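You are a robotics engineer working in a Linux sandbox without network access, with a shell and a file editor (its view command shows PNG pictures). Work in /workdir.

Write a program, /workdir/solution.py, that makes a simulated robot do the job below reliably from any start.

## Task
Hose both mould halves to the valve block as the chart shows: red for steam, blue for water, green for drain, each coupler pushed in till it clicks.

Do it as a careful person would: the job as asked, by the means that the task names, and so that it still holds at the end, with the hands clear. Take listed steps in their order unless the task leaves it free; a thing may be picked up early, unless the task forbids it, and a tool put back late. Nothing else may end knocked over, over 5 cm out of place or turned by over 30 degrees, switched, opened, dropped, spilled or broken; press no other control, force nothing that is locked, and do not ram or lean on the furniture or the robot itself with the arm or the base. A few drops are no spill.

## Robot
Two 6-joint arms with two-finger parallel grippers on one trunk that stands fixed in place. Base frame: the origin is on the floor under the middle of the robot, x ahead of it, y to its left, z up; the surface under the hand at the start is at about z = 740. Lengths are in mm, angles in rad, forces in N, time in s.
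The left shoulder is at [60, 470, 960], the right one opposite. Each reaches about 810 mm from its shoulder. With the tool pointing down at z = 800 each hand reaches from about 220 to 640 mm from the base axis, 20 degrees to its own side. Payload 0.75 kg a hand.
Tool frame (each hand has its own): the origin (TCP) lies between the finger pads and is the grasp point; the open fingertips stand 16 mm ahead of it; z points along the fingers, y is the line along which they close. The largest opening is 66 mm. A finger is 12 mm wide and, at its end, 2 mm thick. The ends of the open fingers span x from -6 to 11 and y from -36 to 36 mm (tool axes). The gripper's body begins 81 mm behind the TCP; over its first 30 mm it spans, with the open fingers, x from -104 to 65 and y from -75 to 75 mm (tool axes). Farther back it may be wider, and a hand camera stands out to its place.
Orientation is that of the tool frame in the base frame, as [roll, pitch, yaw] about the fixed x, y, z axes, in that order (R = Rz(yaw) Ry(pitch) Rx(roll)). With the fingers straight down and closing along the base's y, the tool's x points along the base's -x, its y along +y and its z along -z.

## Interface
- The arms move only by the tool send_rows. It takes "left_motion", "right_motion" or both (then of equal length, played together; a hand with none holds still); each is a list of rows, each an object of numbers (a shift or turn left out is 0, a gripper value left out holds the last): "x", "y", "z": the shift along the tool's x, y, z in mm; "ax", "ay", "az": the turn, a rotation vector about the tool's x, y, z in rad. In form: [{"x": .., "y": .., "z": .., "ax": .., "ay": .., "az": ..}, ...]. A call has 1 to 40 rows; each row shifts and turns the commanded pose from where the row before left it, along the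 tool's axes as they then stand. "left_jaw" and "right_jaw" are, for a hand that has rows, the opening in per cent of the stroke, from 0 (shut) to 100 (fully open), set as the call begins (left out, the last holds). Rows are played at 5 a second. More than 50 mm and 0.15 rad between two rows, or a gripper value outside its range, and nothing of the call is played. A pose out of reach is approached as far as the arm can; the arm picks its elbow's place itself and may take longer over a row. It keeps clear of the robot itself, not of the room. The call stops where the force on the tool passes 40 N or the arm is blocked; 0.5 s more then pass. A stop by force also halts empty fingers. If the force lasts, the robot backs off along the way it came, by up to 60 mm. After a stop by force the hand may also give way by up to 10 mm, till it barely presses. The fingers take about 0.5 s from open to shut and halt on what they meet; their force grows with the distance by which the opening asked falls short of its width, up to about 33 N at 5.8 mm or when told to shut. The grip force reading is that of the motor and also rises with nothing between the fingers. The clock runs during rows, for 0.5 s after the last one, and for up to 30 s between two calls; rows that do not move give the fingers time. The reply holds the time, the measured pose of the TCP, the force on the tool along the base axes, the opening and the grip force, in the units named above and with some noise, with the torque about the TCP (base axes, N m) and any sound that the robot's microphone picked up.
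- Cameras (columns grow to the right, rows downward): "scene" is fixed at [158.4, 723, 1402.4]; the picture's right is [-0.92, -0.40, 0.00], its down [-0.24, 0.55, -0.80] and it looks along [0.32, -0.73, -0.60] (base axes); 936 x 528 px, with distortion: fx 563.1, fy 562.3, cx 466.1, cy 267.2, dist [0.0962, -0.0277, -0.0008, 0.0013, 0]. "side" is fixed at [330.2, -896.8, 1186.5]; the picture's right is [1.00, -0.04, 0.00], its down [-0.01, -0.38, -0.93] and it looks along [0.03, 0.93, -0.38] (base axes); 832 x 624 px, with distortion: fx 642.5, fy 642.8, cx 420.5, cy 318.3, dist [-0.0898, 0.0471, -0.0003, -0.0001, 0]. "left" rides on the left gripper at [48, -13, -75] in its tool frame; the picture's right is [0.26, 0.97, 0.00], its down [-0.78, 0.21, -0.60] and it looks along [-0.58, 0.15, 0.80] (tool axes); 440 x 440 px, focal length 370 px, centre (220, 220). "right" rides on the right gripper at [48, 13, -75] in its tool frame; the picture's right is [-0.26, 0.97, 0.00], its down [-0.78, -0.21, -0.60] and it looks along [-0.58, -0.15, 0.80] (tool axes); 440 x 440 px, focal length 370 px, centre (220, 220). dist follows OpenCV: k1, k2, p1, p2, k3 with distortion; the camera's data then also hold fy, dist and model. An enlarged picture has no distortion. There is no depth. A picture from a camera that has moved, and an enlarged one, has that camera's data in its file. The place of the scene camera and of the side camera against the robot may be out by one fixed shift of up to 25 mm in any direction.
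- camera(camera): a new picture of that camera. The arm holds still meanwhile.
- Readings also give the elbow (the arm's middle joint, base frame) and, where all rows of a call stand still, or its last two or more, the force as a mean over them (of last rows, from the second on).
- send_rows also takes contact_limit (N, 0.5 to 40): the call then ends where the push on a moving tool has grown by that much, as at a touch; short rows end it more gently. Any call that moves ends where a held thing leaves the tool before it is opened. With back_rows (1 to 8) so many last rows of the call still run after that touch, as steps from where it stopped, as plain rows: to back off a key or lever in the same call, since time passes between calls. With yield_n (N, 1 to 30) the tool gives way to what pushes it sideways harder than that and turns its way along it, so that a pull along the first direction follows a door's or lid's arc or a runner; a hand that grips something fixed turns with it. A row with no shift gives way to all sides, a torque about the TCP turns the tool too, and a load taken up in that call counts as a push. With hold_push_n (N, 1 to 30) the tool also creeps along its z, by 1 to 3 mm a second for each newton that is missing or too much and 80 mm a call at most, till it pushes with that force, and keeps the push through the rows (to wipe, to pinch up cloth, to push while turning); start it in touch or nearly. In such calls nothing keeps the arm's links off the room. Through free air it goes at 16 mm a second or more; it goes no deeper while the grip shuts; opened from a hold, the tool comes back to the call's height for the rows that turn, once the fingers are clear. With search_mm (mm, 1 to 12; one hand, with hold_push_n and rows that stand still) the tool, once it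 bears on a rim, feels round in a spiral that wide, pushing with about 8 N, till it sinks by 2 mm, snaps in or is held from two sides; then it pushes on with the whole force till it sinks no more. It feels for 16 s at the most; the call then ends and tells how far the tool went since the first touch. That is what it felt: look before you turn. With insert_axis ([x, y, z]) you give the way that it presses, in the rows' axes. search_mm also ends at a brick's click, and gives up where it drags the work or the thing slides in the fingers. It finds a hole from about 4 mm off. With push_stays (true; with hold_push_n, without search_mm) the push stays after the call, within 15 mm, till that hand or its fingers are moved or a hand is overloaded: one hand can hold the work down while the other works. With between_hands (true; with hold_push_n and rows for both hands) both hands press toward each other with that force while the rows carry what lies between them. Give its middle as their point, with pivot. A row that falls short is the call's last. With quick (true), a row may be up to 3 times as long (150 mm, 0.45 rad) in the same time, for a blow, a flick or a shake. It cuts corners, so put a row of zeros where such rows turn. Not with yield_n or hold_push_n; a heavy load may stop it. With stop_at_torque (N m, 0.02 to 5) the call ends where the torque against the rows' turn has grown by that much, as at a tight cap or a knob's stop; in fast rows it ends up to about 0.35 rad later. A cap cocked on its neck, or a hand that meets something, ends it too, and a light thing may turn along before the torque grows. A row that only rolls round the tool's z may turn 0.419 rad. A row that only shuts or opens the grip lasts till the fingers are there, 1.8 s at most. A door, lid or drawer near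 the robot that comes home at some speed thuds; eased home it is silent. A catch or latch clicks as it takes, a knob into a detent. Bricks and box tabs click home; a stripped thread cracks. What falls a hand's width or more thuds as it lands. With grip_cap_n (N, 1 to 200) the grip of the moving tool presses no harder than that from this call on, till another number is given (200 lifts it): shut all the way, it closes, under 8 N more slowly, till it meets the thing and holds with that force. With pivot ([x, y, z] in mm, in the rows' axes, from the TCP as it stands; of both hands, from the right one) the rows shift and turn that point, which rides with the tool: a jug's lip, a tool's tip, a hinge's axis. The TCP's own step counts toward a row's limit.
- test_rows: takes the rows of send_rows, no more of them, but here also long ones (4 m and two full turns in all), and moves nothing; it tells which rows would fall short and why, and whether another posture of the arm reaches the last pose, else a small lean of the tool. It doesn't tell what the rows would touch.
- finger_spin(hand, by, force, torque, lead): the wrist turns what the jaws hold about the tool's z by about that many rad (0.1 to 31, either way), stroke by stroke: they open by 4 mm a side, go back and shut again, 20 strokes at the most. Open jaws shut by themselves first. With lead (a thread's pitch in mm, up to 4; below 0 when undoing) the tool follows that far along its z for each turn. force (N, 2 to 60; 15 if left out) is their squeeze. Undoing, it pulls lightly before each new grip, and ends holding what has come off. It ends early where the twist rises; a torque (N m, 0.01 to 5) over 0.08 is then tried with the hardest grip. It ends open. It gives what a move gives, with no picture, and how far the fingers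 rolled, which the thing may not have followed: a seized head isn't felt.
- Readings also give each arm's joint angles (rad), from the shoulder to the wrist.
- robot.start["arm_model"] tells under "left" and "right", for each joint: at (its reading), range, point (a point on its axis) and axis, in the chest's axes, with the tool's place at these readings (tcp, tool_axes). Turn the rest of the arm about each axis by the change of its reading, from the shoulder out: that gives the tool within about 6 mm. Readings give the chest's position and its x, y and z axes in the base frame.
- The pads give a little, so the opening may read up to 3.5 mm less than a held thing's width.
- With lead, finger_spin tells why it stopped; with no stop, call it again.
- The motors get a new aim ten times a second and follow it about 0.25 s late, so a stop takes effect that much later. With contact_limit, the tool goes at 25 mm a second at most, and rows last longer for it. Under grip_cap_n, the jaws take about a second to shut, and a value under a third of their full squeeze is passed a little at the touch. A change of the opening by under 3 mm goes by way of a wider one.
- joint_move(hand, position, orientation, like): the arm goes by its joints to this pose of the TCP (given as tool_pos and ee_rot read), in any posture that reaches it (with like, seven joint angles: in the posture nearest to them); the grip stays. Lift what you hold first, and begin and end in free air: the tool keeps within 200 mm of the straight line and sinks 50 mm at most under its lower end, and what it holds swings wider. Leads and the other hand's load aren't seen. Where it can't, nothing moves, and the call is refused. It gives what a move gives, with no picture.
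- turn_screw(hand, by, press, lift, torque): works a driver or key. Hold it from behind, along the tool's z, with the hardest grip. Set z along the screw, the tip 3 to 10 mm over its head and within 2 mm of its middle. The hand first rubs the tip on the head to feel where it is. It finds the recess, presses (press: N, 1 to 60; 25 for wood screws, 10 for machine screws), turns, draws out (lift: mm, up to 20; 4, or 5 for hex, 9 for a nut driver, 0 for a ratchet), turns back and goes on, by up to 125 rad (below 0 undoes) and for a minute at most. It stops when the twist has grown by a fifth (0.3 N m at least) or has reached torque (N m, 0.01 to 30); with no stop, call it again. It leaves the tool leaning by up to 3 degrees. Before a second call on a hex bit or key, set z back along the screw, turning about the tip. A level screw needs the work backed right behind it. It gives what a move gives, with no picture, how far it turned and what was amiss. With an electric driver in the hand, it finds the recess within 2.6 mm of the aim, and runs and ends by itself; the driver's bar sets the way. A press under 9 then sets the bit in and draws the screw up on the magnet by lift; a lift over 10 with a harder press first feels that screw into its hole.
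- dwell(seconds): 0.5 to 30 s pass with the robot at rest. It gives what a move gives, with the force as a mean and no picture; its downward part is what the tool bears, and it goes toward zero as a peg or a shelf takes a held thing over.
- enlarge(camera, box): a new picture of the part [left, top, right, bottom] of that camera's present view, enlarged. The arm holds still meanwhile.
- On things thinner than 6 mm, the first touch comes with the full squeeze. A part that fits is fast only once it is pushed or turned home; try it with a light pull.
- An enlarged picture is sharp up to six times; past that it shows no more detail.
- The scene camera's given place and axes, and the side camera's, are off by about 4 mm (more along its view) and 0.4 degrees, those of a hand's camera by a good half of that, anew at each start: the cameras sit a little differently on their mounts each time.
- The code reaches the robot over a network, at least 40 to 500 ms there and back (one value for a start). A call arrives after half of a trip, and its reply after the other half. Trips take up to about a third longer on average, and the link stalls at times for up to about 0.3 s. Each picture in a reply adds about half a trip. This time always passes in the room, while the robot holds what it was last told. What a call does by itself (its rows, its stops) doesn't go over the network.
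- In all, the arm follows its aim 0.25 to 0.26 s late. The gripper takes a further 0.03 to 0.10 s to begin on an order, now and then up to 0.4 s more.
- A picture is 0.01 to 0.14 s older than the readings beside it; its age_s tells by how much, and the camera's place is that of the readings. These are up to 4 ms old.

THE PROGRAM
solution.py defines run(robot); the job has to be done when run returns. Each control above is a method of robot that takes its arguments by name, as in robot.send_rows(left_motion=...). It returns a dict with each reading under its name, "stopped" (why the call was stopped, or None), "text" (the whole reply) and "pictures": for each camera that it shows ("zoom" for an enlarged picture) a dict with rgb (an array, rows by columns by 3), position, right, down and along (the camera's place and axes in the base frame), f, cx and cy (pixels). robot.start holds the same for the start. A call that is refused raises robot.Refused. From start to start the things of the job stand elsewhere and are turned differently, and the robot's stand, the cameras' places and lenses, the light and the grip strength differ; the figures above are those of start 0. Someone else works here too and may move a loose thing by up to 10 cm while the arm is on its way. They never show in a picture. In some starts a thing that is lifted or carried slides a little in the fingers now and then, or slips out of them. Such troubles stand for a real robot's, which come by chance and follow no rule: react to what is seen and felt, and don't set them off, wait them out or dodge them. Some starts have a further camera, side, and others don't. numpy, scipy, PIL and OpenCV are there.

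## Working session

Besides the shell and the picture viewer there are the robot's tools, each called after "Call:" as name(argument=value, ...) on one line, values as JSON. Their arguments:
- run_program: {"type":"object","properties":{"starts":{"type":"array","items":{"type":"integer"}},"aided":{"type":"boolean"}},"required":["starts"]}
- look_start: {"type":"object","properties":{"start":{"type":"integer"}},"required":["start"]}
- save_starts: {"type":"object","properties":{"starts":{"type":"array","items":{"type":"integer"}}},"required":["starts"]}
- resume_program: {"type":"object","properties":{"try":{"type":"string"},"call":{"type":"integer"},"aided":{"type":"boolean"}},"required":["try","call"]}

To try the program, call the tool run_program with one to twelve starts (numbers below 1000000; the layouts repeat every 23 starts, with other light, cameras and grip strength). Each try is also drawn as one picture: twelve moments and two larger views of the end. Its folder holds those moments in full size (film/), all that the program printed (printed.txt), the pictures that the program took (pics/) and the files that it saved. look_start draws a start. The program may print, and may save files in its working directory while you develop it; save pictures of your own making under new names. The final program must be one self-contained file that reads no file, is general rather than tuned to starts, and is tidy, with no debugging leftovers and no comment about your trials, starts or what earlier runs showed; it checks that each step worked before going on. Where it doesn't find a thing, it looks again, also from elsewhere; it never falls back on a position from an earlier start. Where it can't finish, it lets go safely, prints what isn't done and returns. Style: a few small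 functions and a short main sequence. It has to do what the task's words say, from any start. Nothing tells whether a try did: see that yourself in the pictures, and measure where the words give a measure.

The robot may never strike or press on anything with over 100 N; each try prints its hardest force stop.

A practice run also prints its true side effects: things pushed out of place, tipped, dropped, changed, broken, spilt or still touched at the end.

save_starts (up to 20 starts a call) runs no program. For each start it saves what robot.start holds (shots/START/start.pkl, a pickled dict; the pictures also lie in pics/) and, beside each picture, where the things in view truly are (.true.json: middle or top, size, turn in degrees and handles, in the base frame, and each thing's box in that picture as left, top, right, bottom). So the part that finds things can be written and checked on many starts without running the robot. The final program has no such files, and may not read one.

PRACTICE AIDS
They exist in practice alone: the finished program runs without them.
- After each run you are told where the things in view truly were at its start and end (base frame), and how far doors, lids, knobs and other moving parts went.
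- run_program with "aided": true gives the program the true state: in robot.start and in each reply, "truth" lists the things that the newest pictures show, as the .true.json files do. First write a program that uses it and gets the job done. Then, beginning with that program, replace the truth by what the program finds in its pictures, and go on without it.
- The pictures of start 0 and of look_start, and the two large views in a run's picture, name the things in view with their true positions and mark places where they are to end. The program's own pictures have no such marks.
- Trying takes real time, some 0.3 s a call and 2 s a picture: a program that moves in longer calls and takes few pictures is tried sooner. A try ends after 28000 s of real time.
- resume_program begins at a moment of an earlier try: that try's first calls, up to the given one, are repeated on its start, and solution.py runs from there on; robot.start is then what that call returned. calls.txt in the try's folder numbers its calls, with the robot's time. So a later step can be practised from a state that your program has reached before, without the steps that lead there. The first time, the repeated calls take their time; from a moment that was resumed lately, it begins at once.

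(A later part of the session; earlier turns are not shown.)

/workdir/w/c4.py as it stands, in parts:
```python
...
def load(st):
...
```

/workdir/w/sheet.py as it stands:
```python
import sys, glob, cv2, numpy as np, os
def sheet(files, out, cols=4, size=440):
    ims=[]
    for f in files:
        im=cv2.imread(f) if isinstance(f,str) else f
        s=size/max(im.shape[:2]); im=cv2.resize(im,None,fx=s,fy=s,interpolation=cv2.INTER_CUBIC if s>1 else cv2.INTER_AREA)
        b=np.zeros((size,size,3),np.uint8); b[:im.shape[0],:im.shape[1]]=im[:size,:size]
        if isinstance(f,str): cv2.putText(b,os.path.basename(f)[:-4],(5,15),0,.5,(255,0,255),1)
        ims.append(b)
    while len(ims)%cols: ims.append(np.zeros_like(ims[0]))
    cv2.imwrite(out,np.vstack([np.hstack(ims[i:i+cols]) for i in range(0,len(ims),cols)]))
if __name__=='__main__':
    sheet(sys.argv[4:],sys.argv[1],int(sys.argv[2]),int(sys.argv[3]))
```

```bash
cd /workdir; awk '/PIC 94 /,/DONE 0/' runs/020_start123/log.txt | grep -v '   off' | cut -c1-200; echo; awk '/PIC 47 /,/FAILED/' runs/020_start125/log.txt | cut -c1-230
```

```text
PIC 94 port
   grip -4.10 13.23
port [ 0.12 -0.13  0.19] 0.64
l t 655.10 at [514.1 443.1 793.5] lag [-6  5 -7 -9  3 -6] F [-7.7 -1.   0.9] w 16.40
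   tip [-13.82  -0.25   0.39] angle [0.17 0.3 ]
l t 656.10 at [521.3 443.8 793. ] lag [ -4   3  -3 -14  -1   3] F [-8.7 -1.5  1.5] w 16.40
   tip [-6.71  0.17 -0.43] angle [-0.16 -0.16]
l t 657.10 at [524.9 445.1 794.9] lag [  1   7  -3 -13  -6   7] F [-8.7  1.6  0.6] w 16.40
   tip [-3.08  1.78  1.56] angle [ 0.32 -0.05]
l t 658.10 at [527.1 442.  794. ] lag [ -3   6   1  -4 -13 -10] F [-8.3 -0.7  1.7] w 16.40
   tip [-0.94 -1.66  0.79] angle [-0.12  0.12]
l t 659.10 at [527.  441.3 793.7] lag [-10   7   1 -10  -8  -6] F [-6.5 -0.7  1. ] w 16.40
   tip [-1.07 -2.48  0.41] angle [-0.19  0.01]
l t 660.30 at [530.3 444.1 790.9] lag [-10   6  -8 -14  -3   8] F [-8.  -0.1  1. ] w 16.40
   tip [ 2.28  0.42 -2.69] angle [-0.16 -0.28]
PUSH 15.00 -0.00
l t 661.30 at [534.2 444.1 792.7] lag [-15   5 -31 -16 -10   7] F [-9.6 -1.9 -2.1] w 16.40
   tip [ 6.36  0.38 -0.31] angle [-0.22  0.52]
   tip [ 6.36  0.38 -0.31] angle [-0.22  0.52]
PUSH 22.00 -0.00
l t 662.90 at [537.9 444.2 793.5] lag [-14  -3 -26 -29 -22  15] F [-17.1  -0.8  -3.3] w 16.40
   tip [10.12  0.42  0.71] angle [-0.03  0.81]
   tip [10.12  0.42  0.71] angle [-0.03  0.81]
PUSH 27.00 -0.00
l t 664.50 at [539.7 444.  793.7] lag [-18  -6 -30 -23 -34   7] F [-24.3  -1.1  -1.7] w 16.40
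   tip [11.79  0.34  0.79] angle [0.08 0.64]
   tip [11.79  0.34  0.79] angle [0.08 0.64]
PUSH 32.00 -0.00
l t 666.10 at [540.9 444.1 793.7] lag [-19  -6 -39 -28 -37  10] F [-25.3  -2.1  -1.4] w 16.40
   tip [13.01  0.43  0.87] angle [0.11 0.75]
   tip [13.01  0.43  0.87] angle [0.11 0.75]
PUSH 38.00 -0.00
l t 667.80 at [542.2 444.1 793.1] lag [-21 -10 -48 -26 -40   9] F [-29.3  -1.6  -3. ] w 16.40
   tip [14.35  0.35  0.4 ] angle [-0.05  0.92]
   tip [14.35  0.35  0.4 ] angle [-0.05  0.92]
PUSH 44.00 -0.00
l t 669.00 at [542.5 444.  793.1] lag [-27 -12 -56 -11 -52  -4] F [-34.2  -1.1  -0.7] w 16.40
   tip [14.62  0.29  0.28] angle [-0.15  0.75]
   tip [14.62  0.29  0.28] angle [-0.15  0.75]
PUSH 50.00 -0.00
l t 670.10 at [545.3 443.9 792.9] lag [-29 -19 -56 -13 -57  -4] F [-32.7  -1.2  -5.3] w 16.40 heard: snap
   tip [17.5   0.19  0.33] angle [-0.15  1.1 ]
   tip [17.5   0.19  0.33] angle [-0.15  1.1 ]
PUSH 22.00 -0.00
l t 671.70 at [546.  444.2 792.5] lag [-14  -4 -29 -31 -24  16] F [-20.8  -1.7  -1.4] w 16.40
l t 672.70 at [545.9 443.9 792.4] lag [-1  0  1  1 -1 -8] F [-4.5  1.1  0.1] w 16.40
DONE 0

PIC 47 over
PLAN right 8 <G [ 399.1 -150.5  749.5] [0.4, 0.91, 0.0] q0.32> 0.35 [0, 0.15, -0.15, 0.30, -0.30] True 0.69
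STATE 1 True [0.25] [-167.75 -183.04  749.5 ] True 0
r t 256.10 at [ 386.8 -171.7  821.4] lag [ -6   9  11   2 -17  -7] F [-2.2 -1.   1.8] w 66.00
   off [-3.  -0.2 -1.9] [-0.5  0.5  0.4]
close <G [ 399.1 -150.5  749.5] [0.4, 0.91, 0.0] q0.32> <G [ 398.1 -149.7  749.3] [0.41, 0.91, 0.0] q0.35>
PIC 48 close
way in 0.00 4.00 [-35.74  -1.62  -0.02] 0.33 0.27 0.01
r t 258.10 at [ 357.  -166.7  806.7] lag [  3  -8  14   6 -17  -4] F [ 5.7  4.8 -3.5] w 2.00
   off [1.5 0.1 0.3] [ 0.  -0.1 -0.3]
r t 258.90 at [ 359.4 -162.6  790. ] lag [  7  17  -3  10 -14 -16] F [-2.7 -3.9  2.9] w 2.00
   off [ 1.1 -2.1  2.4] [ 0.1 -0.4 -0.1]
r t 259.70 at [ 359.5 -157.2  777.4] lag [  6  17  -7   6  -3 -12] F [-4.  -4.1  2.6] w 2.00
   off [-0.2  0.1 -0.8] [ 0.1 -0.3 -0.1]
r t 260.70 at [ 386.8 -151.   775.8] lag [-21  14 -10  -2  -7  -7] F [-9.7 -3.6  3.6] w 1.60
   off [-8.7  4.7 -2.4] [-0.4  0.6  1.4]
r t 262.40 at [ 382.6 -147.2  775.9] lag [-32  14 -10  -7 -10  -6] F [-0.8  2.   1.1] w 25.10
above <G [ 398.1 -149.7  749.3] [0.41, 0.91, 0.0] q0.35> None
PIC 49 above
r t 263.80 at [ 393.2 -143.9  775.6] lag [-40  21   1   8 -24 -13] F [-10.7  -1.4  11.2] w 24.70
   off [-3.5  9.   5.8] [ 0.4 -0.2  1.1]
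r t 265.10 at [ 407.5 -144.6  775.3] lag [-32  55   9  -7 -27   3] F [-17.2  -8.4  28.6] w 24.40
   off [ 9.   4.2 17.7] [ 1.7 -1.6 -0.2]
r t 266.30 at [ 410.6 -144.4  775. ] lag [-18  64  14  -3 -17  -4] F [-14.8  -9.7  32.1] w 20.30
   off [11.5  3.2 21.2] [ 1.9 -2.2 -0.9]
r t 267.30 at [ 408.8 -138.6  775.6] lag [-27  73   5  -4 -22  -9] F [0.7 1.8 4.1] w 32.40 stopped in row 2 (right hand): the force on the tool passed its limit at 40 N (the readings are from after the stop); the commanded pose is
RESYNC
   off [ 9.2  7.7 25.5] [ 2.2 -2.4 -0.1]
TROUBLE the move was stopped: stopped in row 2 (right hand): the force on the tool passed its limit at 40 N (the readings are from after the stop); the commanded pose is now the measured one
r t 268.90 at [ 402.5 -155.7  885.4] lag [  1 -11 -18  -3   9   4] F [-1.1 -0.7 -4.6] w 29.40
   off [-0.  -4.9 -4.6] [-0.3  0.3 -0.6]
FAILED [8] the move was stopped: stopped in row 2 (right hand): the force on the tool passed its limit at 40 N (the readings are from after the stop); the commanded pose is now the measured one
```

```bash
cd /workdir; grep -n -B14 -A2 't 239.00' runs/015_start6/log.txt | cut -c1-260; grep -n -B6 -A4 't 300.20' runs/015_start8/log.txt | cut -c1-260;  grep -n -B6 -A4 't 278.80' runs/015_start8/log.txt | cut -c1-260
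```

```text
422-r t 229.80 at [412.2  -5.1 771.6] lag [-20   7  18 -10  -4  11] F [0.4 5.3 1.4] w 25.80
423-   off [-4.9  3.1  1.8] [ 0.2 -0.2  0.9]
424-r t 230.90 at [417.1  -6.  758.7] lag [-30  10   5 -10  -7  10] F [-11.5 -10.4   7. ] w 25.80
425-   off [-4.5  2.6  1.1] [-0.1  0.   0.4]
426-r t 231.70 at [417.2  -5.8 758.6] lag [-39  11   8 -12 -15   9] F [-12.5  -8.4  10.1] w 25.80
427-   off [-4.4  2.8  1. ] [-0.1  0.1  0.2]
428-r t 233.00 at [417.3  -5.5 758.7] lag [-38   9  12 -15 -17   9] F [-13.2 -10.    9.1] w 17.70
429-held <G [-0.1 -2.8  9.9] [-0.94, -0.0, 0.34] q0.73>
430-r t 234.70 at [404.3 -11.6 778.2] lag [-11 -33  19  -7  -4   0] F [ 5.9 13.6 -7.3] w 17.40
431-   off [ 4.9 -7.5 -8.4] [-0.5  0.9 -1.1]
432-find held <G [-1.4  0.9 12.1] [-0.95, 0.01, 0.32] q0.48> was <G [-0.1 -0.   9.9] [-0.94, -0.0, 0.34] q0.73> covered 0.01 0.80
433-PIC 40 lifted
434-r t 238.20 at [ 430.7 -210.2  797.1] lag [-58  15  14 -31   4  16] F [-1.4  8.   4.7] w 17.40
435-   off [-7.4 17.5  6. ] [ 1.4 -0.8  2.2]
436:r t 239.00 at [ 442.6 -215.4  790.7] lag [-78  16   0 -26  22   7] F [-8.   7.4  3.4] w 17.40
437-   off [-7.5 12.2 -0.4] [0.7 0.1 1.4]
438-r t 240.10 at [ 453.3 -216.2  790.5] lag [-78  13   3 -31  20  10] F [-8.7  7.   2.5] w 17.40
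538-r t 297.90 at [ 553.1 -176.1  785.8] lag [-118  -11  -26  -72  -44   -2] F [-29.5   4.3   4.5] w 16.50
539-   tip [ 6.78  0.4  -0.06] angle [-0.4   0.04]
540-PUSH 44.00 1.51
541-r t 298.80 at [ 553.  -176.1  785.6] lag [-128  -15  -28  -79  -55   -6] F [-27.1   5.8   3.9] w 16.50
542-   tip [ 6.76  0.39 -0.19] angle [-0.39  0.04]
543-PUSH 50.00 4.93
544:r t 300.20 at [ 552.8 -176.4  785.9] lag [-128  -17  -36  -80  -65  -12] F [4.3 5.2 2.7] w 16.50
545-   tip [6.54 0.09 0.1 ] angle [-0.39  0.04]
546-PUSH 56.00 8.31
547-r t 301.10 at [ 552.9 -176.3  785.8] lag [-129  -21  -39  -80  -76  -19] F [-0.4  0.2  2.2] w 16.50
548-   tip [ 6.63  0.17 -0.01] angle [-0.39  0.09]
487-r t 276.60 at [ 554.8 -176.3  785.3] lag [-107  -18  -12  -68  -46  -17] F [-15.4  13.3   6.9] w 16.50
488-   tip [ 9.04  0.15 -0.26] angle [0.24 0.5 ]
489-PUSH 38.00 0.00
490-r t 277.50 at [ 554.8 -176.3  785.4] lag [-125  -15  -27  -79  -44  -17] F [-33.8   3.5   3.4] w 16.50
491-   tip [ 9.06  0.26 -0.07] angle [0.33 0.73]
492-PUSH 44.00 1.53
493:r t 278.80 at [ 554.6 -176.4  785.7] lag [-136  -18  -29  -84  -57  -27] F [-1.5 -2.5  1.1] w 16.50 stopped in row 1 (right hand): the arm was blocked (hand on something outside); the commanded pose is now the measured one
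494-   tip [ 8.91 -0.09  0.26] angle [0.05 0.71]
495-PUSH 50.00 4.92
496-r t 280.70 at [ 554.7 -176.7  785.7] lag [-137  -22  -34  -83  -67  -34] F [-2.3 -1.   0.9] w 16.50 stopped in row 4 (right hand): the arm was blocked (hand on something outside); the commanded pose is now the measured one
497-   tip [ 8.99 -0.33  0.25] angle [0.04 0.82]
```

```bash
cd /workdir; d=runs/020_start125; python3 w/sheet.py w/s.jpg 4 400 $d/k043* $d/k044* $d/k045* $d/k046* $d/k047* $d/k048* $d/k049* $d/k050* $d/k051* $d/k052* $d/k054* $d/k055*; awk '/PIC 43 /,/FAILED/' $d/log.txt | cut -c1-200
```

```text
PIC 43 over
PLAN right 8 <G [ 397.7 -150.   749.5] [0.4, 0.92, 0.0] q0.38> 0.35 [0, 0.15, -0.15, 0.30, -0.30] True 0.38
STATE 2 True [0.27] [-169.12 -182.45  749.5 ] True 0
r t 246.00 at [ 387.2 -169.3  822.1] lag [ 1 10 10 -3 -3  1] F [0.1 0.8 2.8] w 66.00
   off [-1.3  1.7 -1.2] [ 0.  -0.   0.2]
close <G [ 397.7 -150.   749.5] [0.4, 0.92, 0.0] q0.38> None
PIC 44 close
FAILED [8] the coupler is not where it was
```

View /workdir/w/s.jpg

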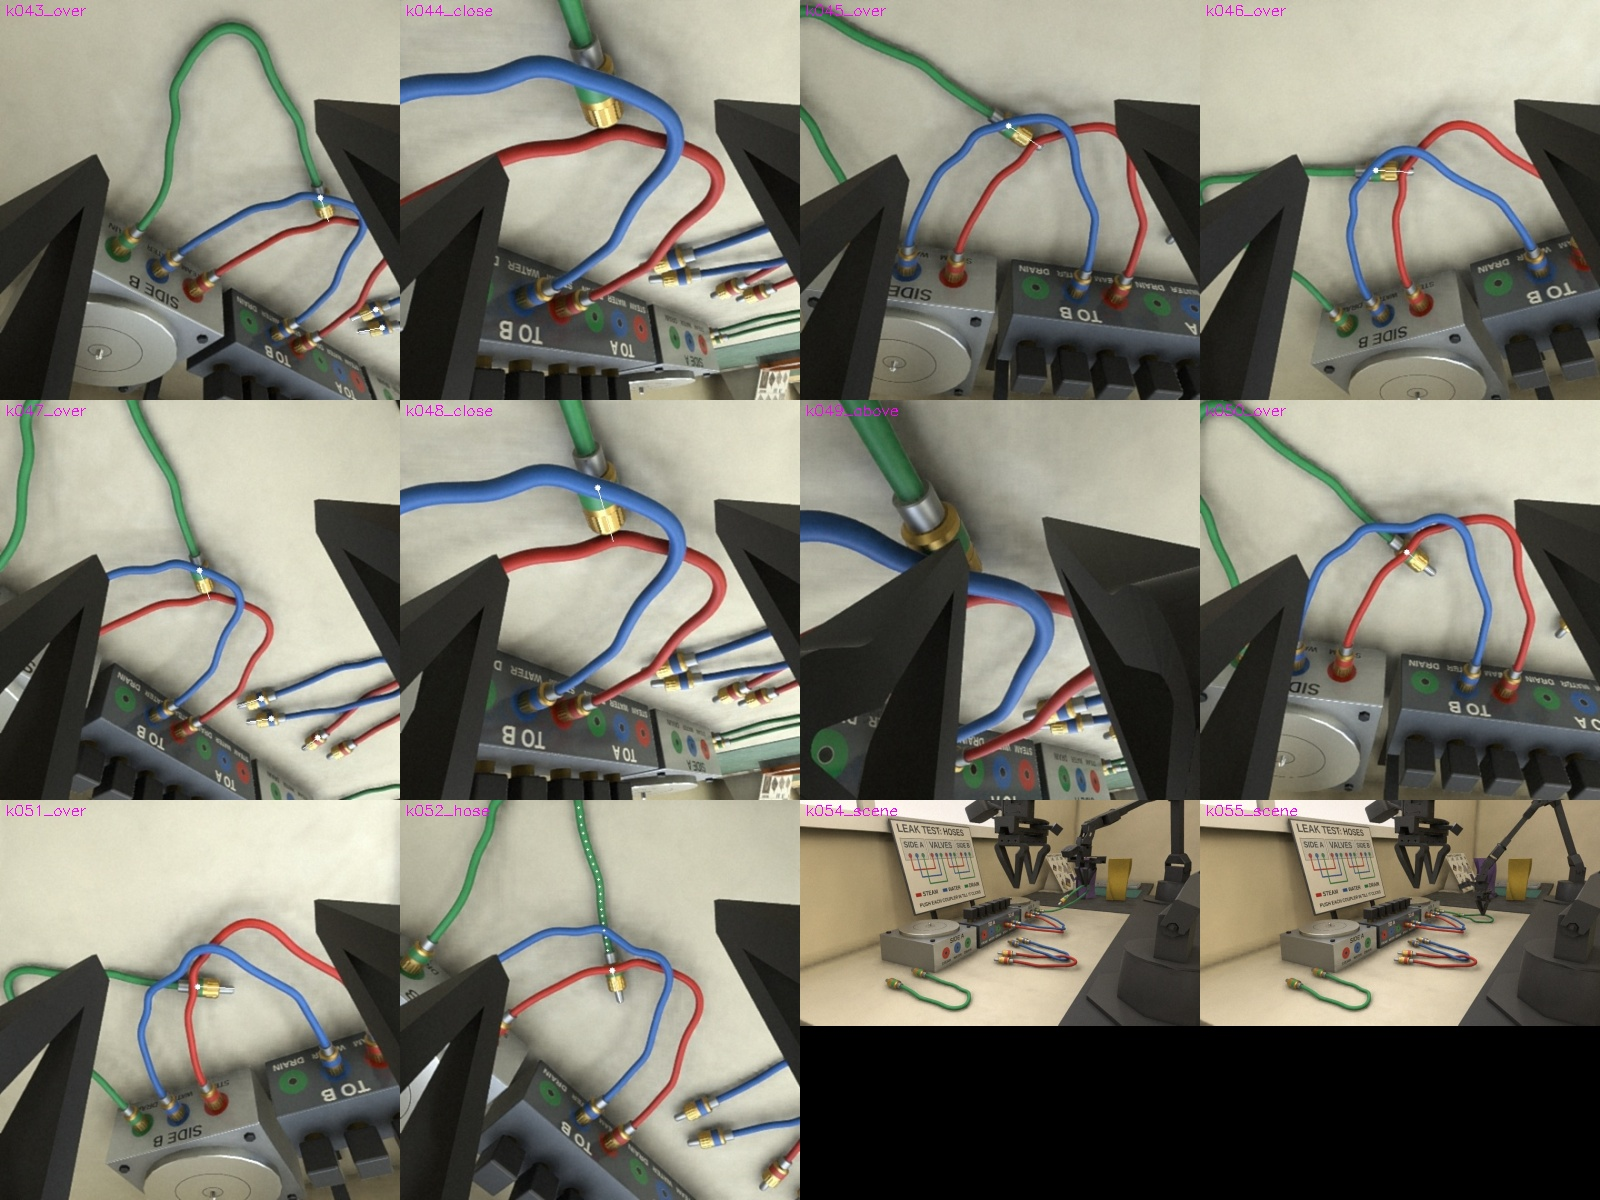

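```bash
cd /workdir; d=runs/020_start117; e=runs/020_start125; python3 w/sheet.py w/s.jpg 5 320 $d/k01[4-9]* $d/k02[0-6]* $e/k02[89]* $e/k03[0-6]*; awk '/PIC 14 /,/PIC 26 /' $d/log.txt | grep -v '   off' | cut -c1-150 | head -40
```

```text
PIC 14 over
PLAN right 10 <B [ 354.7 -252.9  749.5] [0.99, -0.15, 0.0] q0.54> 0.35 [0, 0.15, -0.15, 0.30, -0.30] True -0.09
STATE 0 True [0.00, 0.22] [-157.32 -231.76  749.5 ] False 0
r t 93.50 at [ 252.2 -176.2  997.1] lag [  6  11 -12   8   5   8] F [-5.1 -5.8 -2.9] w 65.90
PIC 15 hose
PIC 16 hose
HOSE GRIP right 0.60 [ 206.61 -154.59  758.3 ] [-0.47 -0.09 -0.88] 224.00
r t 95.90 at [ 230.8 -149.3  799.4] lag [11 10  8  8 -5 -1] F [0.1 0.7 2.7] w 26.00
r t 96.80 at [ 217.6 -151.3  780. ] lag [ 8  8 10  5 -7 -4] F [1.  1.  3.4] w 26.00
r t 98.10 at [ 207.6 -153.4  758.6] lag [  7   8  14   9  -5 -10] F [1.5 0.4 2.1] w 26.00
r t 99.30 at [ 207.3 -153.4  757.9] lag [ 6  7 14  9 -4 -8] F [ 1.6 -0.7  3.5] w 7.00
hose colour 0.89 0.89
PIC 17 gripped
r t 100.50 at [ 213.5 -154.3  776.5] lag [ -9 -11  10   9  -2 -15] F [ 3.6  6.2 -4.4] w 7.00
r t 101.90 at [ 215.1 -156.4  873.9] lag [  6 -14   3   0   3   9] F [ 4.7  5.6 -3.2] w 6.80
r t 103.50 at [ 214.6 -156.5  972.5] lag [  6 -12 -17   2  11   8] F [ 1.2  0.2 -4.4] w 6.80
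r t 105.20 at [ 211.4 -154.9 1072.9] lag [  1  -9 -19   5   6  -4] F [ 0.9  0.2 -5.1] w 6.80
PIC 18 scene
r t 108.80 at [ 395.8 -398.8 1063.2] lag [  1 -17   3 -10   3  -1] F [5.5 0.9 0.2] w 6.80
r t 110.40 at [ 345.6 -395.8  983.2] lag [ 12  -9   7 -12  -3  15] F [6.7 0.8 0.9] w 6.80
r t 111.80 at [ 271.7 -395.9  930.8] lag [  9 -11   4  -8   4  16] F [ 6.5  1.  -0.5] w 6.80
r t 113.20 at [ 221.3 -393.7  859. ] lag [-5  8  4 -8  7  8] F [0.7 0.7 2.6] w 6.80
r t 114.70 at [ 216.2 -393.5  772.8] lag [-13  12  -6 -12   2   5] F [-4.6  0.6  5. ] w 7.00
PIC 19 scene
r t 117.00 at [ 234.8 -399.2  889.5] lag [ 6 -6 -7 -7  8 20] F [-0.9  0.5 -4.9] w 30.00
r t 120.00 at [ 350.7 -384.5  945.2] lag [ 14  -5 -16 -12   6  18] F [ 2.1 -2.  -3.9] w 65.90
PIC 20 over
r t 122.00 at [ 344.8 -304.8  947.6] lag [15  6 -9 -8  5 18] F [-4.5 -3.7 -1. ] w 65.90
PIC 21 over
r t 125.30 at [ 330.6 -467.6  946. ] lag [  2 -10   0 -18   5  11] F [6.4 0.5 0.3] w 65.90
PIC 22 over
r t 127.30 at [ 224.2 -392.8  949.1] lag [12 -1  0 -9 10 12] F [5.6 0.7 0.6] w 65.90
PIC 23 over
r t 129.10 at [ 346.9 -338.5  945.4] lag [  0   9 -15  -4   6   5] F [-5.1 -1.1 -0.7] w 65.90
PIC 24 over
r t 130.90 at [ 357.6 -465.4  945.6] lag [  4 -16   2 -18   4  22] F [ 6.7 -0.3 -0.4] w 65.90
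PIC 25 over
r t 133.20 at [ 210.  -337.9  950.5] lag [15 -3  4 -2  7 13] F [5.  2.5 0.4] w 65.90
PIC 26 over
```

View /workdir/w/s.jpg

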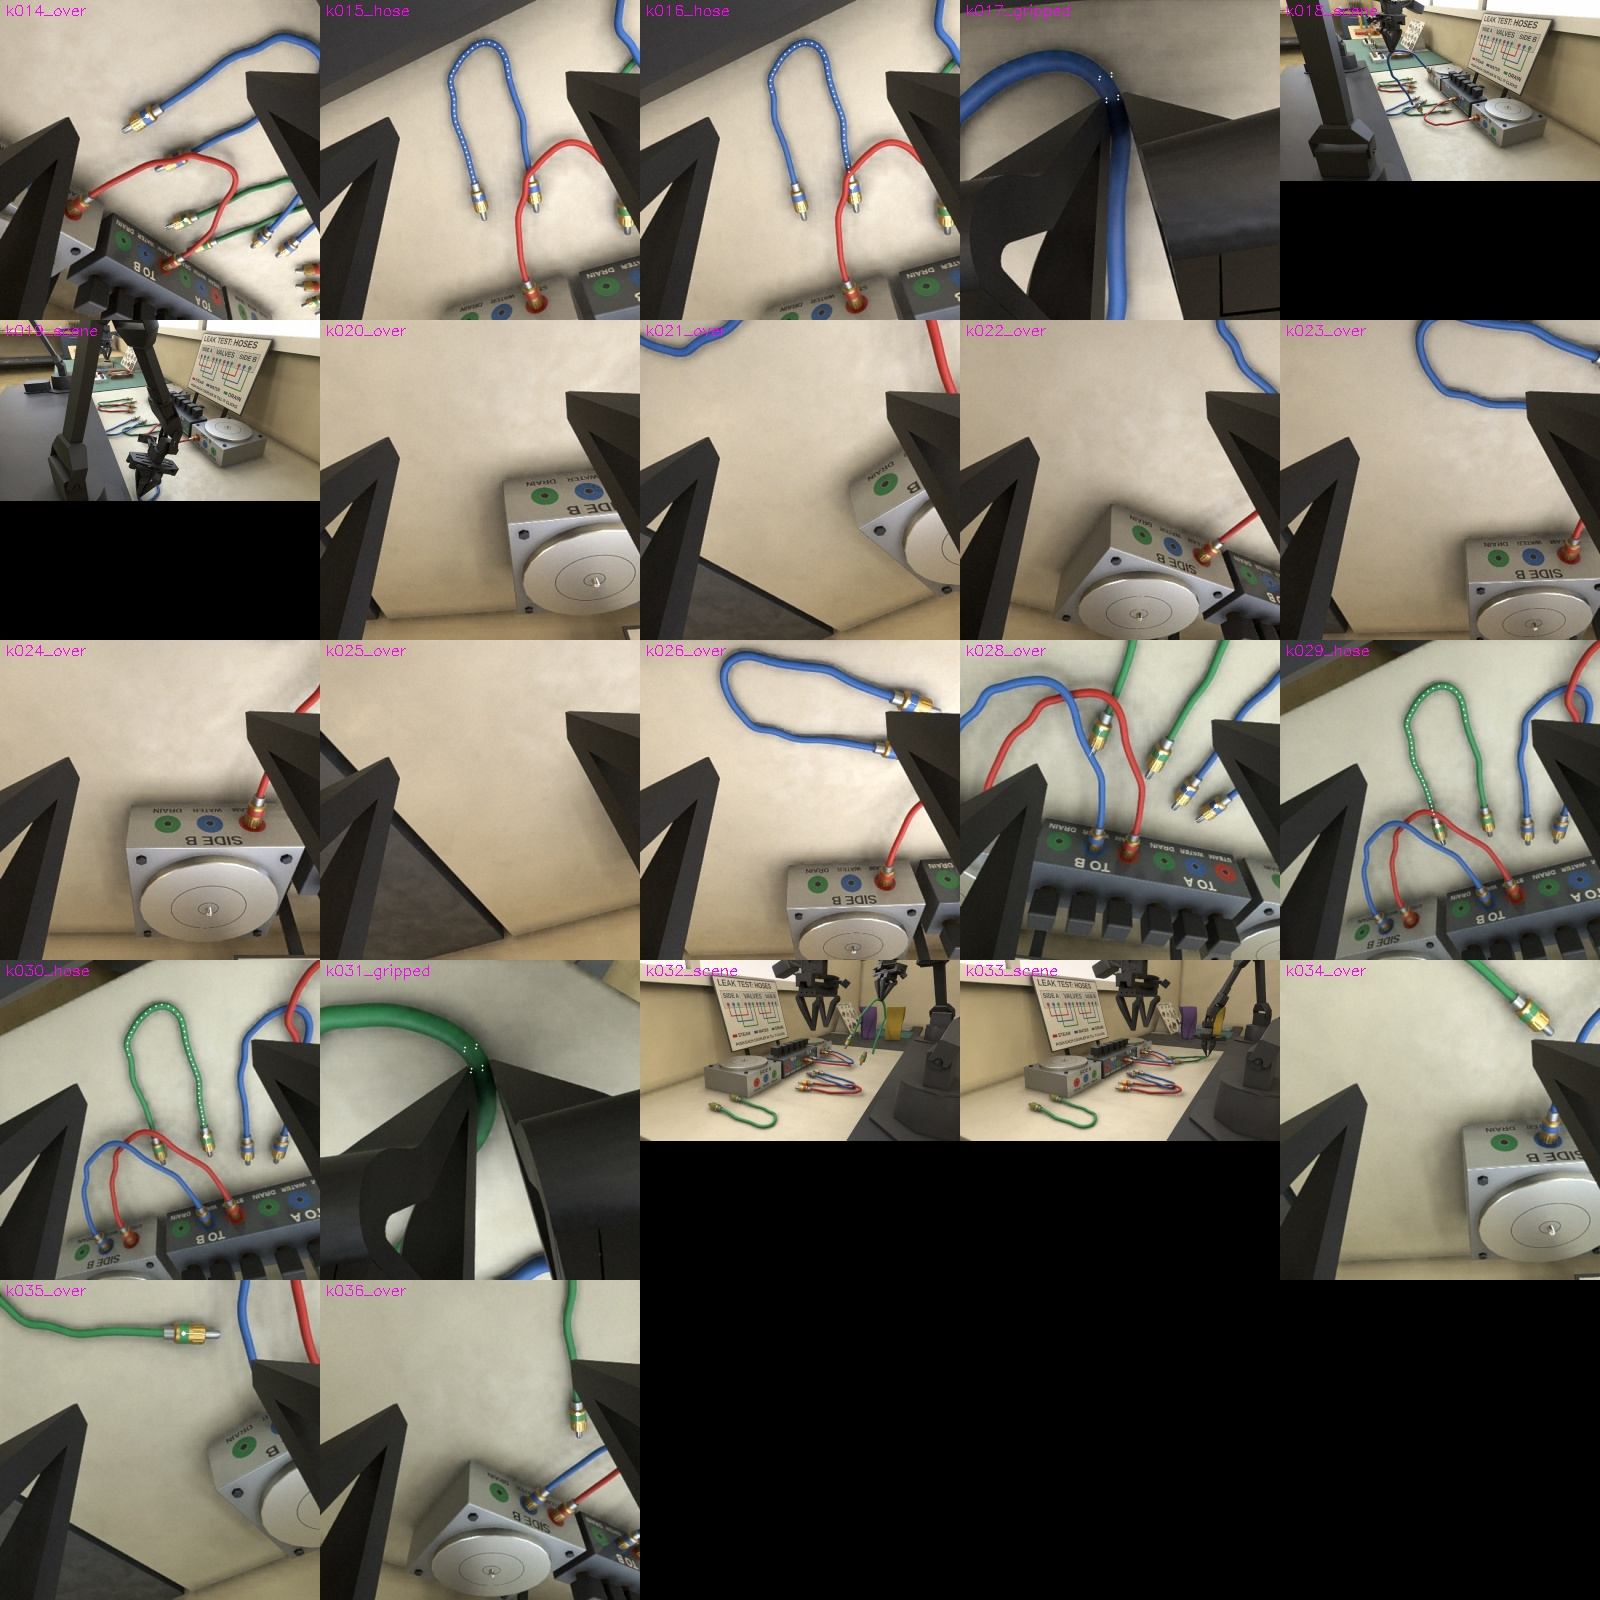

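```bash
cd /workdir; d=runs/020_start133; e=runs/020_start122; f=runs/020_start129; python3 w/sheet.py w/s.jpg 6 280 $d/k01[1-9]* $e/k00[5-9]* $e/k01[0-6]* $f/k02[4-8]* $f/k06[6-9]* $f/k07[0-4]*; awk '/PIC 11 /,/PIC 17 /' $d/log.txt | cut -c1-150 | grep -v '^r t.*w [0-9]\.' | head -50; awk '/PIC 24 /,/FAILED/' $f/log.txt | grep -E 'PLAN|held|grip|TROUBLE' | cut -c1-170;  awk '/PIC 66 /,/PIC 75 /' $f/log.txt | grep -E 'PLAN|held|grip|TROUBLE' | cut -c1-170
```

```text
PIC 11 over
PLAN right 9 <R [410.4 -70.5 749.5] [0.36, -0.93, 0.0] q0.57> 0.35 [0, 0.15, 0.30] True 0.39
STATE 2 True [0.04] [-159.05 -198.62  749.5 ] True 0
r t 83.80 at [401.8 -52.3 822.8] lag [  5  13 -16  -4   4   8] F [ -9.3 -15.3   0.7] w 65.60
   off [-0.3 -3.2 -0.5] [-0.7  0.5 -0.1]
close <R [410.4 -70.5 749.5] [0.36, -0.93, 0.0] q0.57> <R [409.1 -70.6 751.2] [0.41, -0.91, -0.09] q0.80>
PIC 12 close
way in 0.00 4.00 [0. 0. 0.] 0.07 0.00 0.00
   off [-3.2  2.3 -8.4] [0.4 0.7 0.2]
   off [ 1.4 -0.9  3.8] [-0.  -0.4 -0.1]
   off [-1.9  2.4  2.6] [0.7 0.1 0.3]
r t 87.90 at [405.  -66.2 779.3] lag [-7 15 -7  0  4 -3] F [-3.  -3.8  1.1] w 26.00
above <R [409.1 -70.6 751.2] [0.41, -0.91, -0.09] q0.80> <R [408.6 -69.7 751.6] [0.41, -0.91, -0.1] q0.79>
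PIC 13 above
r t 88.90 at [411.5 -69.9 772.3] lag [ -4  16 -15  -8  -3  10] F [ -7.5 -11.5   2.4] w 26.00
   off [ 3.3 -1.1  1.7] [-0.4 -0.3 -0.2]
r t 90.30 at [412.6 -67.  765.3] lag [-6 24 17 11 -2  2] F [4.2 5.9 9.8] w 26.20
   off [3.  4.8 7.3] [ 1.  -0.9 -0.3]
r t 91.20 at [414.1 -66.9 764.8] lag [-3 31 16  5  0 -4] F [ 6.   7.9 13.1] w 21.10
   off [ 4.1  5.8 10.7] [ 1.5 -0.8 -0.2]
r t 92.20 at [412.9 -66.9 764.8] lag [ -9  37  17  -5 -11   1] F [-0.8  1.7 16.5] w 29.50
   off [ 2.5  6.7 14.5] [ 1.1 -1.   0.5]
TROUBLE something is in the way of the fingers
r t 94.20 at [407.6 -57.6 883.1] lag [  4 -25   0  -1   3  -1] F [-0.3 -0.7 -4.7] w 30.10
   off [-1.1  2.  -6.9] [-0.2  0.9  0. ]
FAILED [9] something is in the way of the fingers
r t 97.60 at [339.6 -88.3 950. ] lag [ -4 -12   5   0  -1  -1] F [6.5 9.2 0.5] w 66.00
   off [-0.8 -1.8  2.5] [ 0.3 -0.2 -0. ]
PIC 14 over
PLAN right 9 <R [412.3 -73.6 749.5] [0.29, -0.96, 0.0] q0.74> 0.35 [0, 0.15, 0.30] True 0.64
STATE 1 True [0.13] [-157.08 -201.68  749.5 ] True 0
r t 101.50 at [407.7 -54.4 822.9] lag [ 7  3  4 -6 -8  7] F [-10.2 -16.8   0.5] w 66.00
   off [ 2.  -2.7 -0.4] [-0.9 -0.3 -0.6]
close <R [412.3 -73.6 749.5] [0.29, -0.96, 0.0] q0.74> <R [411.1 -73.9 750.4] [0.36, -0.93, -0.08] q0.81>
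PIC 15 close
way in 0.00 8.00 [0. 0. 0.] 0.04 0.00 0.00
   off [-2.2  1.5 -1.9] [0.4 0.2 0. ]
   off [-0.6  1.8  5. ] [ 0.3 -0.6  0.2]
   off [-0.4 -0.1 -0.6] [0.2 0.6 0.3]
r t 105.50 at [410.1 -73.8 776.8] lag [-7 14  0 -4  2  0] F [0.5 0.2 2.1] w 26.00
above <R [411.1 -73.9 750.4] [0.36, -0.93, -0.08] q0.81> <R [412.  -73.6 751.3] [0.36, -0.93, -0.08] q0.78>
PIC 16 above
r t 106.50 at [415.8 -75.4 770.9] lag [-6 14 -2 -6  1 10] F [-0.8 -0.7  3.1] w 26.00
   off [2.8 0.7 0.8] [-0.  -0.7  0. ]
r t 107.80 at [416.2 -74.4 766. ] lag [-9 24 21  6 -4 -7] F [ 4.3  7.1 10.4] w 26.20
   off [1.9 4.9 8.5] [ 0.9 -0.6 -0.1]
r t 108.80 at [417.4 -74.5 765.7] lag [-9 30 22 -7 -6 -1] F [ 2.3  5.7 13.2] w 21.10
   off [ 2.7  5.8 12. ] [ 1.  -0.7  0.1]
r t 109.80 at [416.4 -74.8 765.3] lag [-13  37  20  -5 -12   6] F [-0.6  2.7 16.8] w 29.70
   off [ 1.3  6.4 15.5] [ 0.9 -0.9  0. ]
PLAN right 6 <R [318.6 -64.7 749.5] [-0.2, 0.98, 0.0] q0.70> 0.45 [0, 0.15, -0.15, 0.30, -0.30] True 1.27
held <R [5.7 2.8 8.2] [-0.9, -0.0, 0.44] q0.36>
find held <R [ 0.8 -0.7 10.4] [-0.92, -0.01, 0.4] q0.54> was <R [5.7 0.  8.2] [-0.9, -0.0, 0.44] q0.36> covered 0.00 0.86
   grip -0.27 10.32
find held <R [ 0.2 -0.8 10.7] [-0.93, 0.0, 0.36] q0.47> was <R [ 0.8 -0.7 10.4] [-0.92, -0.01, 0.4] q0.54> covered 0.00 0.92
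   grip -0.73 10.39
TROUBLE the port is out of reach with this grip
FAILED [6] the port is out of reach with this grip
PLAN right 8 <G [384.2 -82.2 749.5] [0.27, 0.96, 0.0] q0.41> 0.35 [0, 0.15, -0.15, 0.30, -0.30] True 0.58
held <G [6.2 8.5 7.6] [-0.93, 0.01, 0.36] q0.37>
find held <G [-7.1 -0.9 13.2] [-0.92, -0.08, 0.38] q0.21> was <G [6.2 0.  7.6] [-0.93, 0.0, 0.36] q0.37> covered 0.00 0.63
TROUBLE the coupler cannot be made out between the fingers
PLAN right 8 <G [480.2 -70.4 749.5] [0.72, 0.69, 0.0] q0.69> 0.35 [0, 0.15, -0.15, 0.30, -0.30] True 0.75
held <G [ 6.9 -0.2  7.3] [-0.93, -0.01, 0.36] q0.75>
find held <G [ 5.1 -0.5  8. ] [-0.94, -0.01, 0.35] q0.62> was <G [ 6.9 -0.   7.3] [-0.93, -0.0, 0.36] q0.75> covered 0.00 0.77
   grip 4.80 9.69
find held <G [ 4.7 -0.8  9.8] [-0.99, 0.01, -0.13] q0.51> was <G [ 5.1 -0.5  8. ] [-0.94, -0.01, 0.35] q0.62> covered 0.00 0.88
   grip 4.87 9.23
TROUBLE the port is out of reach with this grip
FAILED [8] the port is out of reach with this grip
```

View /workdir/w/s.jpg

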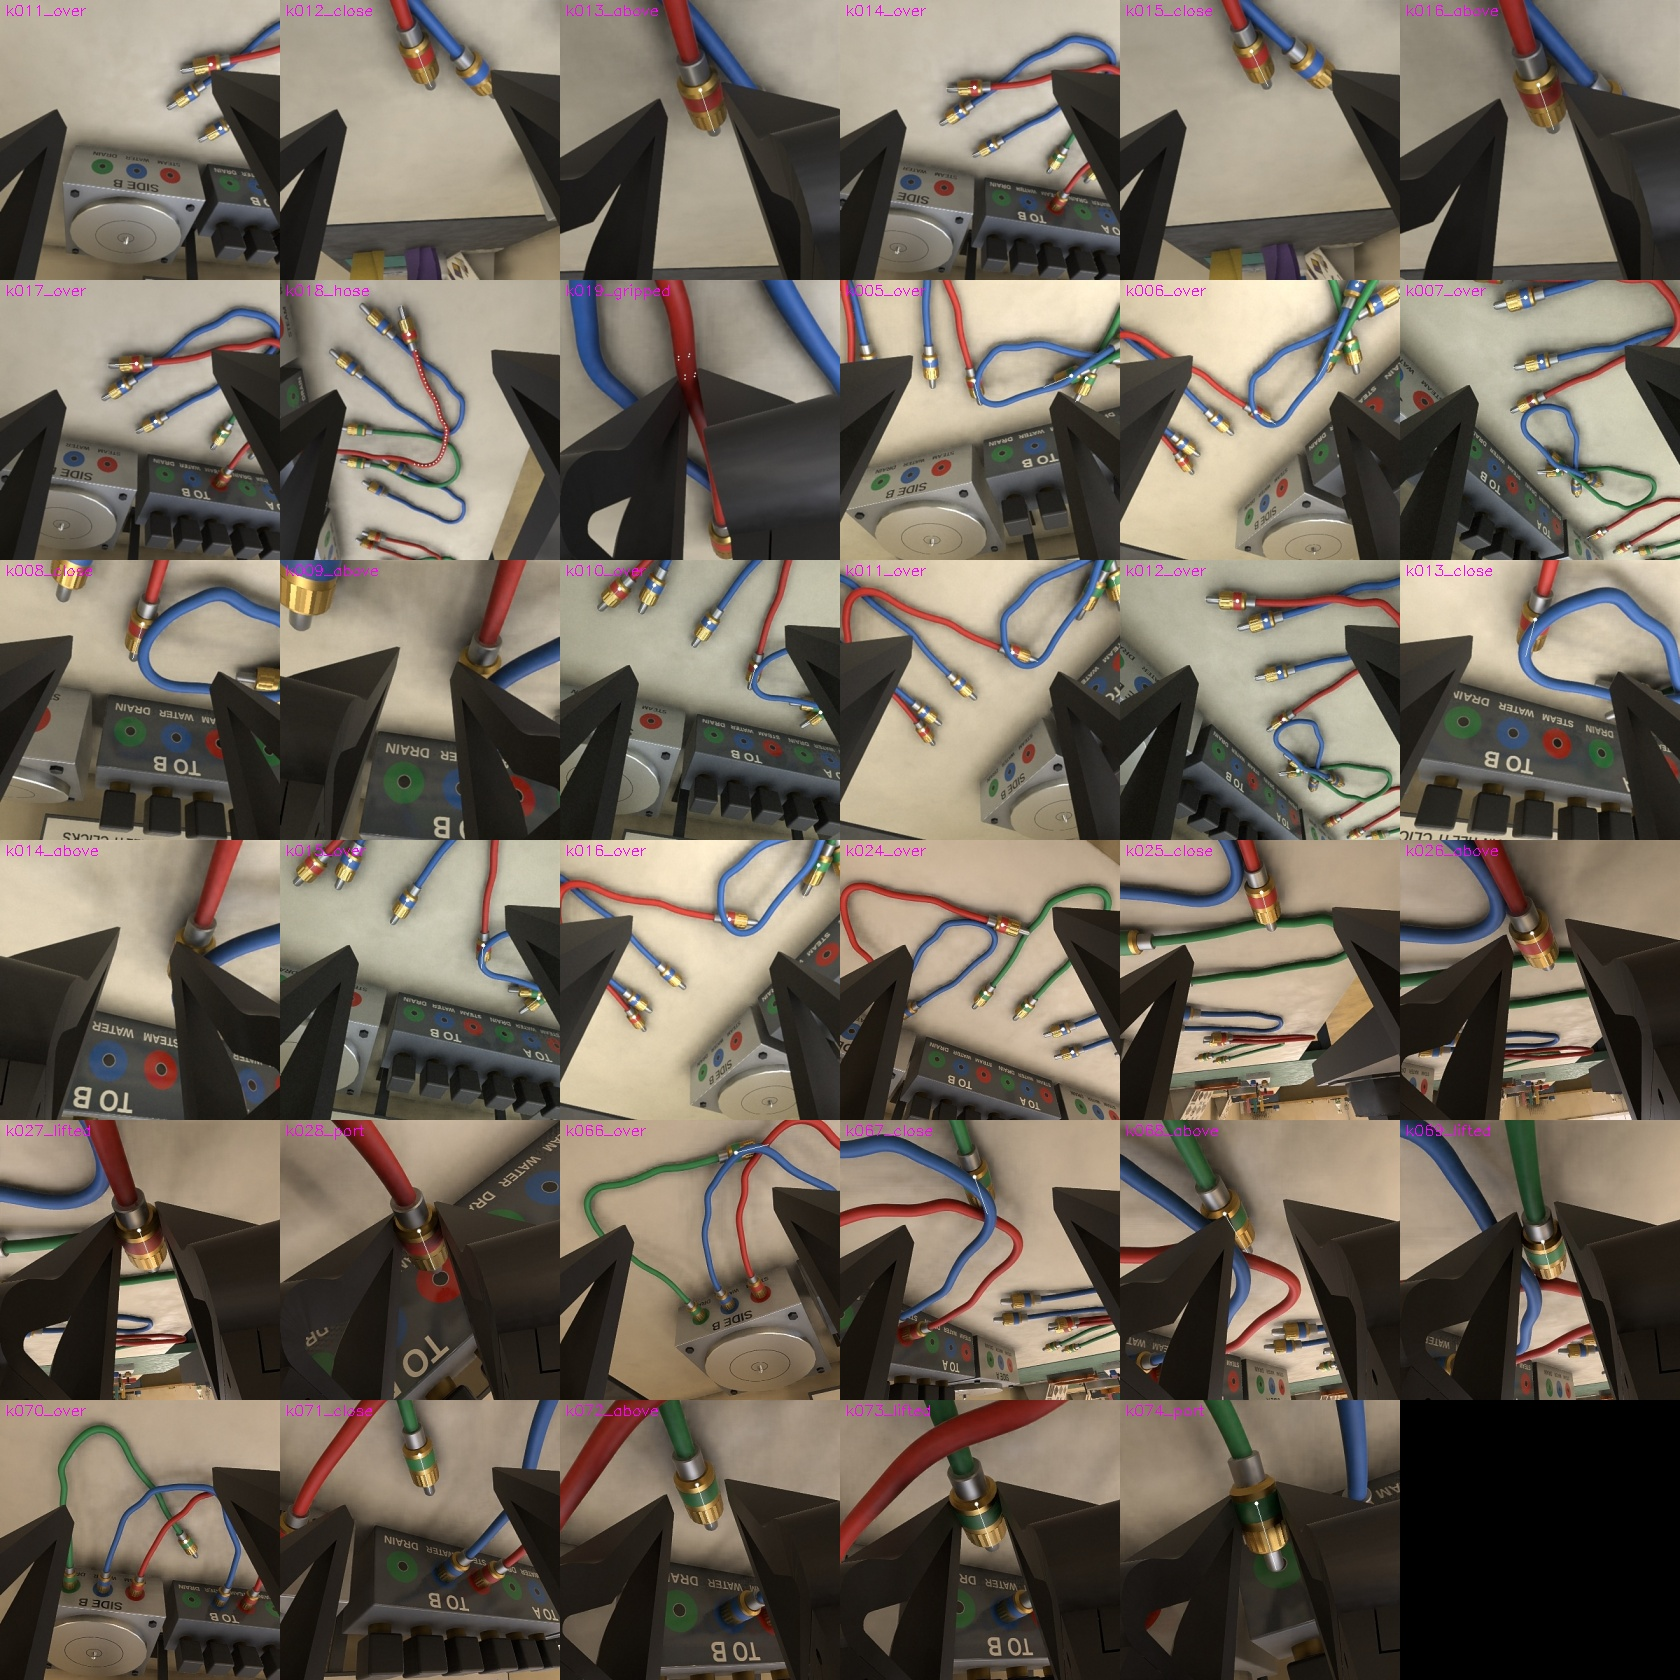

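```bash
cd /workdir; for s in 122 127 129; do grep -E 'CHECK|AGAIN' runs/020_start$s/log.txt | awk '/CHECK/{printf "%s:%s ", $2, $3} /AGAIN/{print "\n" $0}'; echo; echo; done; awk '/AGAIN 7/,0' runs/020_start122/log.txt | grep -v '   off' | head -20 | cut -c1-150
python3 - <<'E'
import cv2,numpy as np,json,glob
tiles=[]
for s in range(23):
    f='shots/%d/pics/000_scene'%s
    try: im=cv2.imread(f+'.png'); j=json.load(open(f+'.json'))
    except Exception as e: print(s,e); continue
    P=np.array(j['position']); R=np.array([j['right'],j['down'],j['along']])
    t=json.load(open(f+'.true.json'))
    # warp the upright plane behind the row to a front view
    ys,zs=np.meshgrid(np.linspace(430,-330,380),np.linspace(1230,760,235))
    X=np.stack([np.full_like(ys,690)+(zs-900)*.15,ys,zs],-1); v=(X-P)@R.T
    fx=j.get('fx',j.get('f')); u=v[...,0]/v[...,2]*fx+j['cx']; w=v[...,1]/v[...,2]*fx+j['cy']
    o=cv2.remap(im,u.astype('f'),w.astype('f'),cv2.INTER_LINEAR); cv2.putText(o,str(s),(4,18),0,.6,(255,0,255),2); tiles.append(o)
while len(tiles)%5: tiles.append(0*tiles[0])
cv2.imwrite('w/s.jpg',np.vstack([np.hstack(tiles[i:i+5]) for i in range(0,len(tiles),5)]))
E
```

```text
0:-0.32 1:0.28 2:0.09 3:-0.51 4:0.85 5:0.62 6:1.05 7:1.57 8:0.94 9:1.83 10:0.67 11:0.19 
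AGAIN 9
0:-0.26 1:0.30 2:0.15 3:-0.44 4:0.77 5:0.81 6:1.09 7:1.62 8:0.86 9:0.02 10:0.58 11:0.09 
AGAIN 7


0:0.04 1:0.44 2:0.65 3:0.24 4:0.53 5:0.70 6:0.81 7:1.36 8:5.30 9:0.57 10:0.76 11:-0.03 
AGAIN 8
0:0.07 1:0.43 2:0.59 3:0.27 4:0.31 5:0.46 6:1.23 7:1.39 8:0.42 9:0.65 10:0.80 11:0.15 

0:0.03 1:-0.11 2:0.50 3:0.05 4:0.26 5:0.29 6:-0.11 7:0.91 8:-0.36 9:0.60 10:2.07 11:1.14 
AGAIN 10
0:-0.01 1:-0.14 2:0.42 3:0.02 4:0.29 5:0.32 6:-0.09 7:0.94 8:-0.02 9:0.44 10:0.44 11:1.00 

AGAIN 7
PLAN left 7 <B [497.7  63.8 780. ] [1.0, 0.04, 0.0] q0.51> 0.35 [0, 0.15, -0.15, -0.30] True 0.41
r t 772.00 at [ 300.8 -441.8  997.4] lag [ 11 -38   3   0  20  14] F [5.5 0.9 1.5] w 66.00
l t 775.90 at [478.2  60.7 827.4] lag [ -3   3   0   4 -12   8] F [-8.6  8.7  1.2] w 30.00
l t 776.60 at [484.7  62.  808.1] lag [-3  2 -3 12 -6 -4] F [-7.8  9.7  1.5] w 30.00
l t 778.00 at [496.8  63.7 788.8] lag [-3  3  2 -1 -9  9] F [-8.2  8.3  1.5] w 30.00
l t 779.20 at [497.2  63.3 788.7] lag [-3  2  3  1 -7  8] F [-5.1  4.2  2.9] w 16.50
   tip [13.31  0.43  0.13] angle [1.5  0.18]
PUSH 22.00 -0.00
l t 781.00 at [500.   65.  788.6] lag [-91  -1 -28 -53   0   6] F [-23.2   6.   -2.6] w 16.40
   tip [16.25  0.42  0.48] angle [-1.05  0.79]
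PUSH 27.00 -0.00
l t 782.60 at [507.6  65.4 787.7] lag [-108  -15  -11  -55  -10    8] F [-21.7   1.7  -5.5] w 16.40
l t 783.60 at [507.2  64.3 787.9] lag [ -3  -6  14   0 -14   4] F [-11.7  10.1   1. ] w 16.40
l t 785.40 at [493.6  68.6 884.2] lag [  5 -16 -18  12   7   1] F [ 0.2  0.5 -4.9] w 30.40
l t 788.40 at [ 301.8  438.3 1008.2] lag [ 7 -4 15 -4 -3 16] F [ 4.6 -1.3  0.9] w 66.00
```

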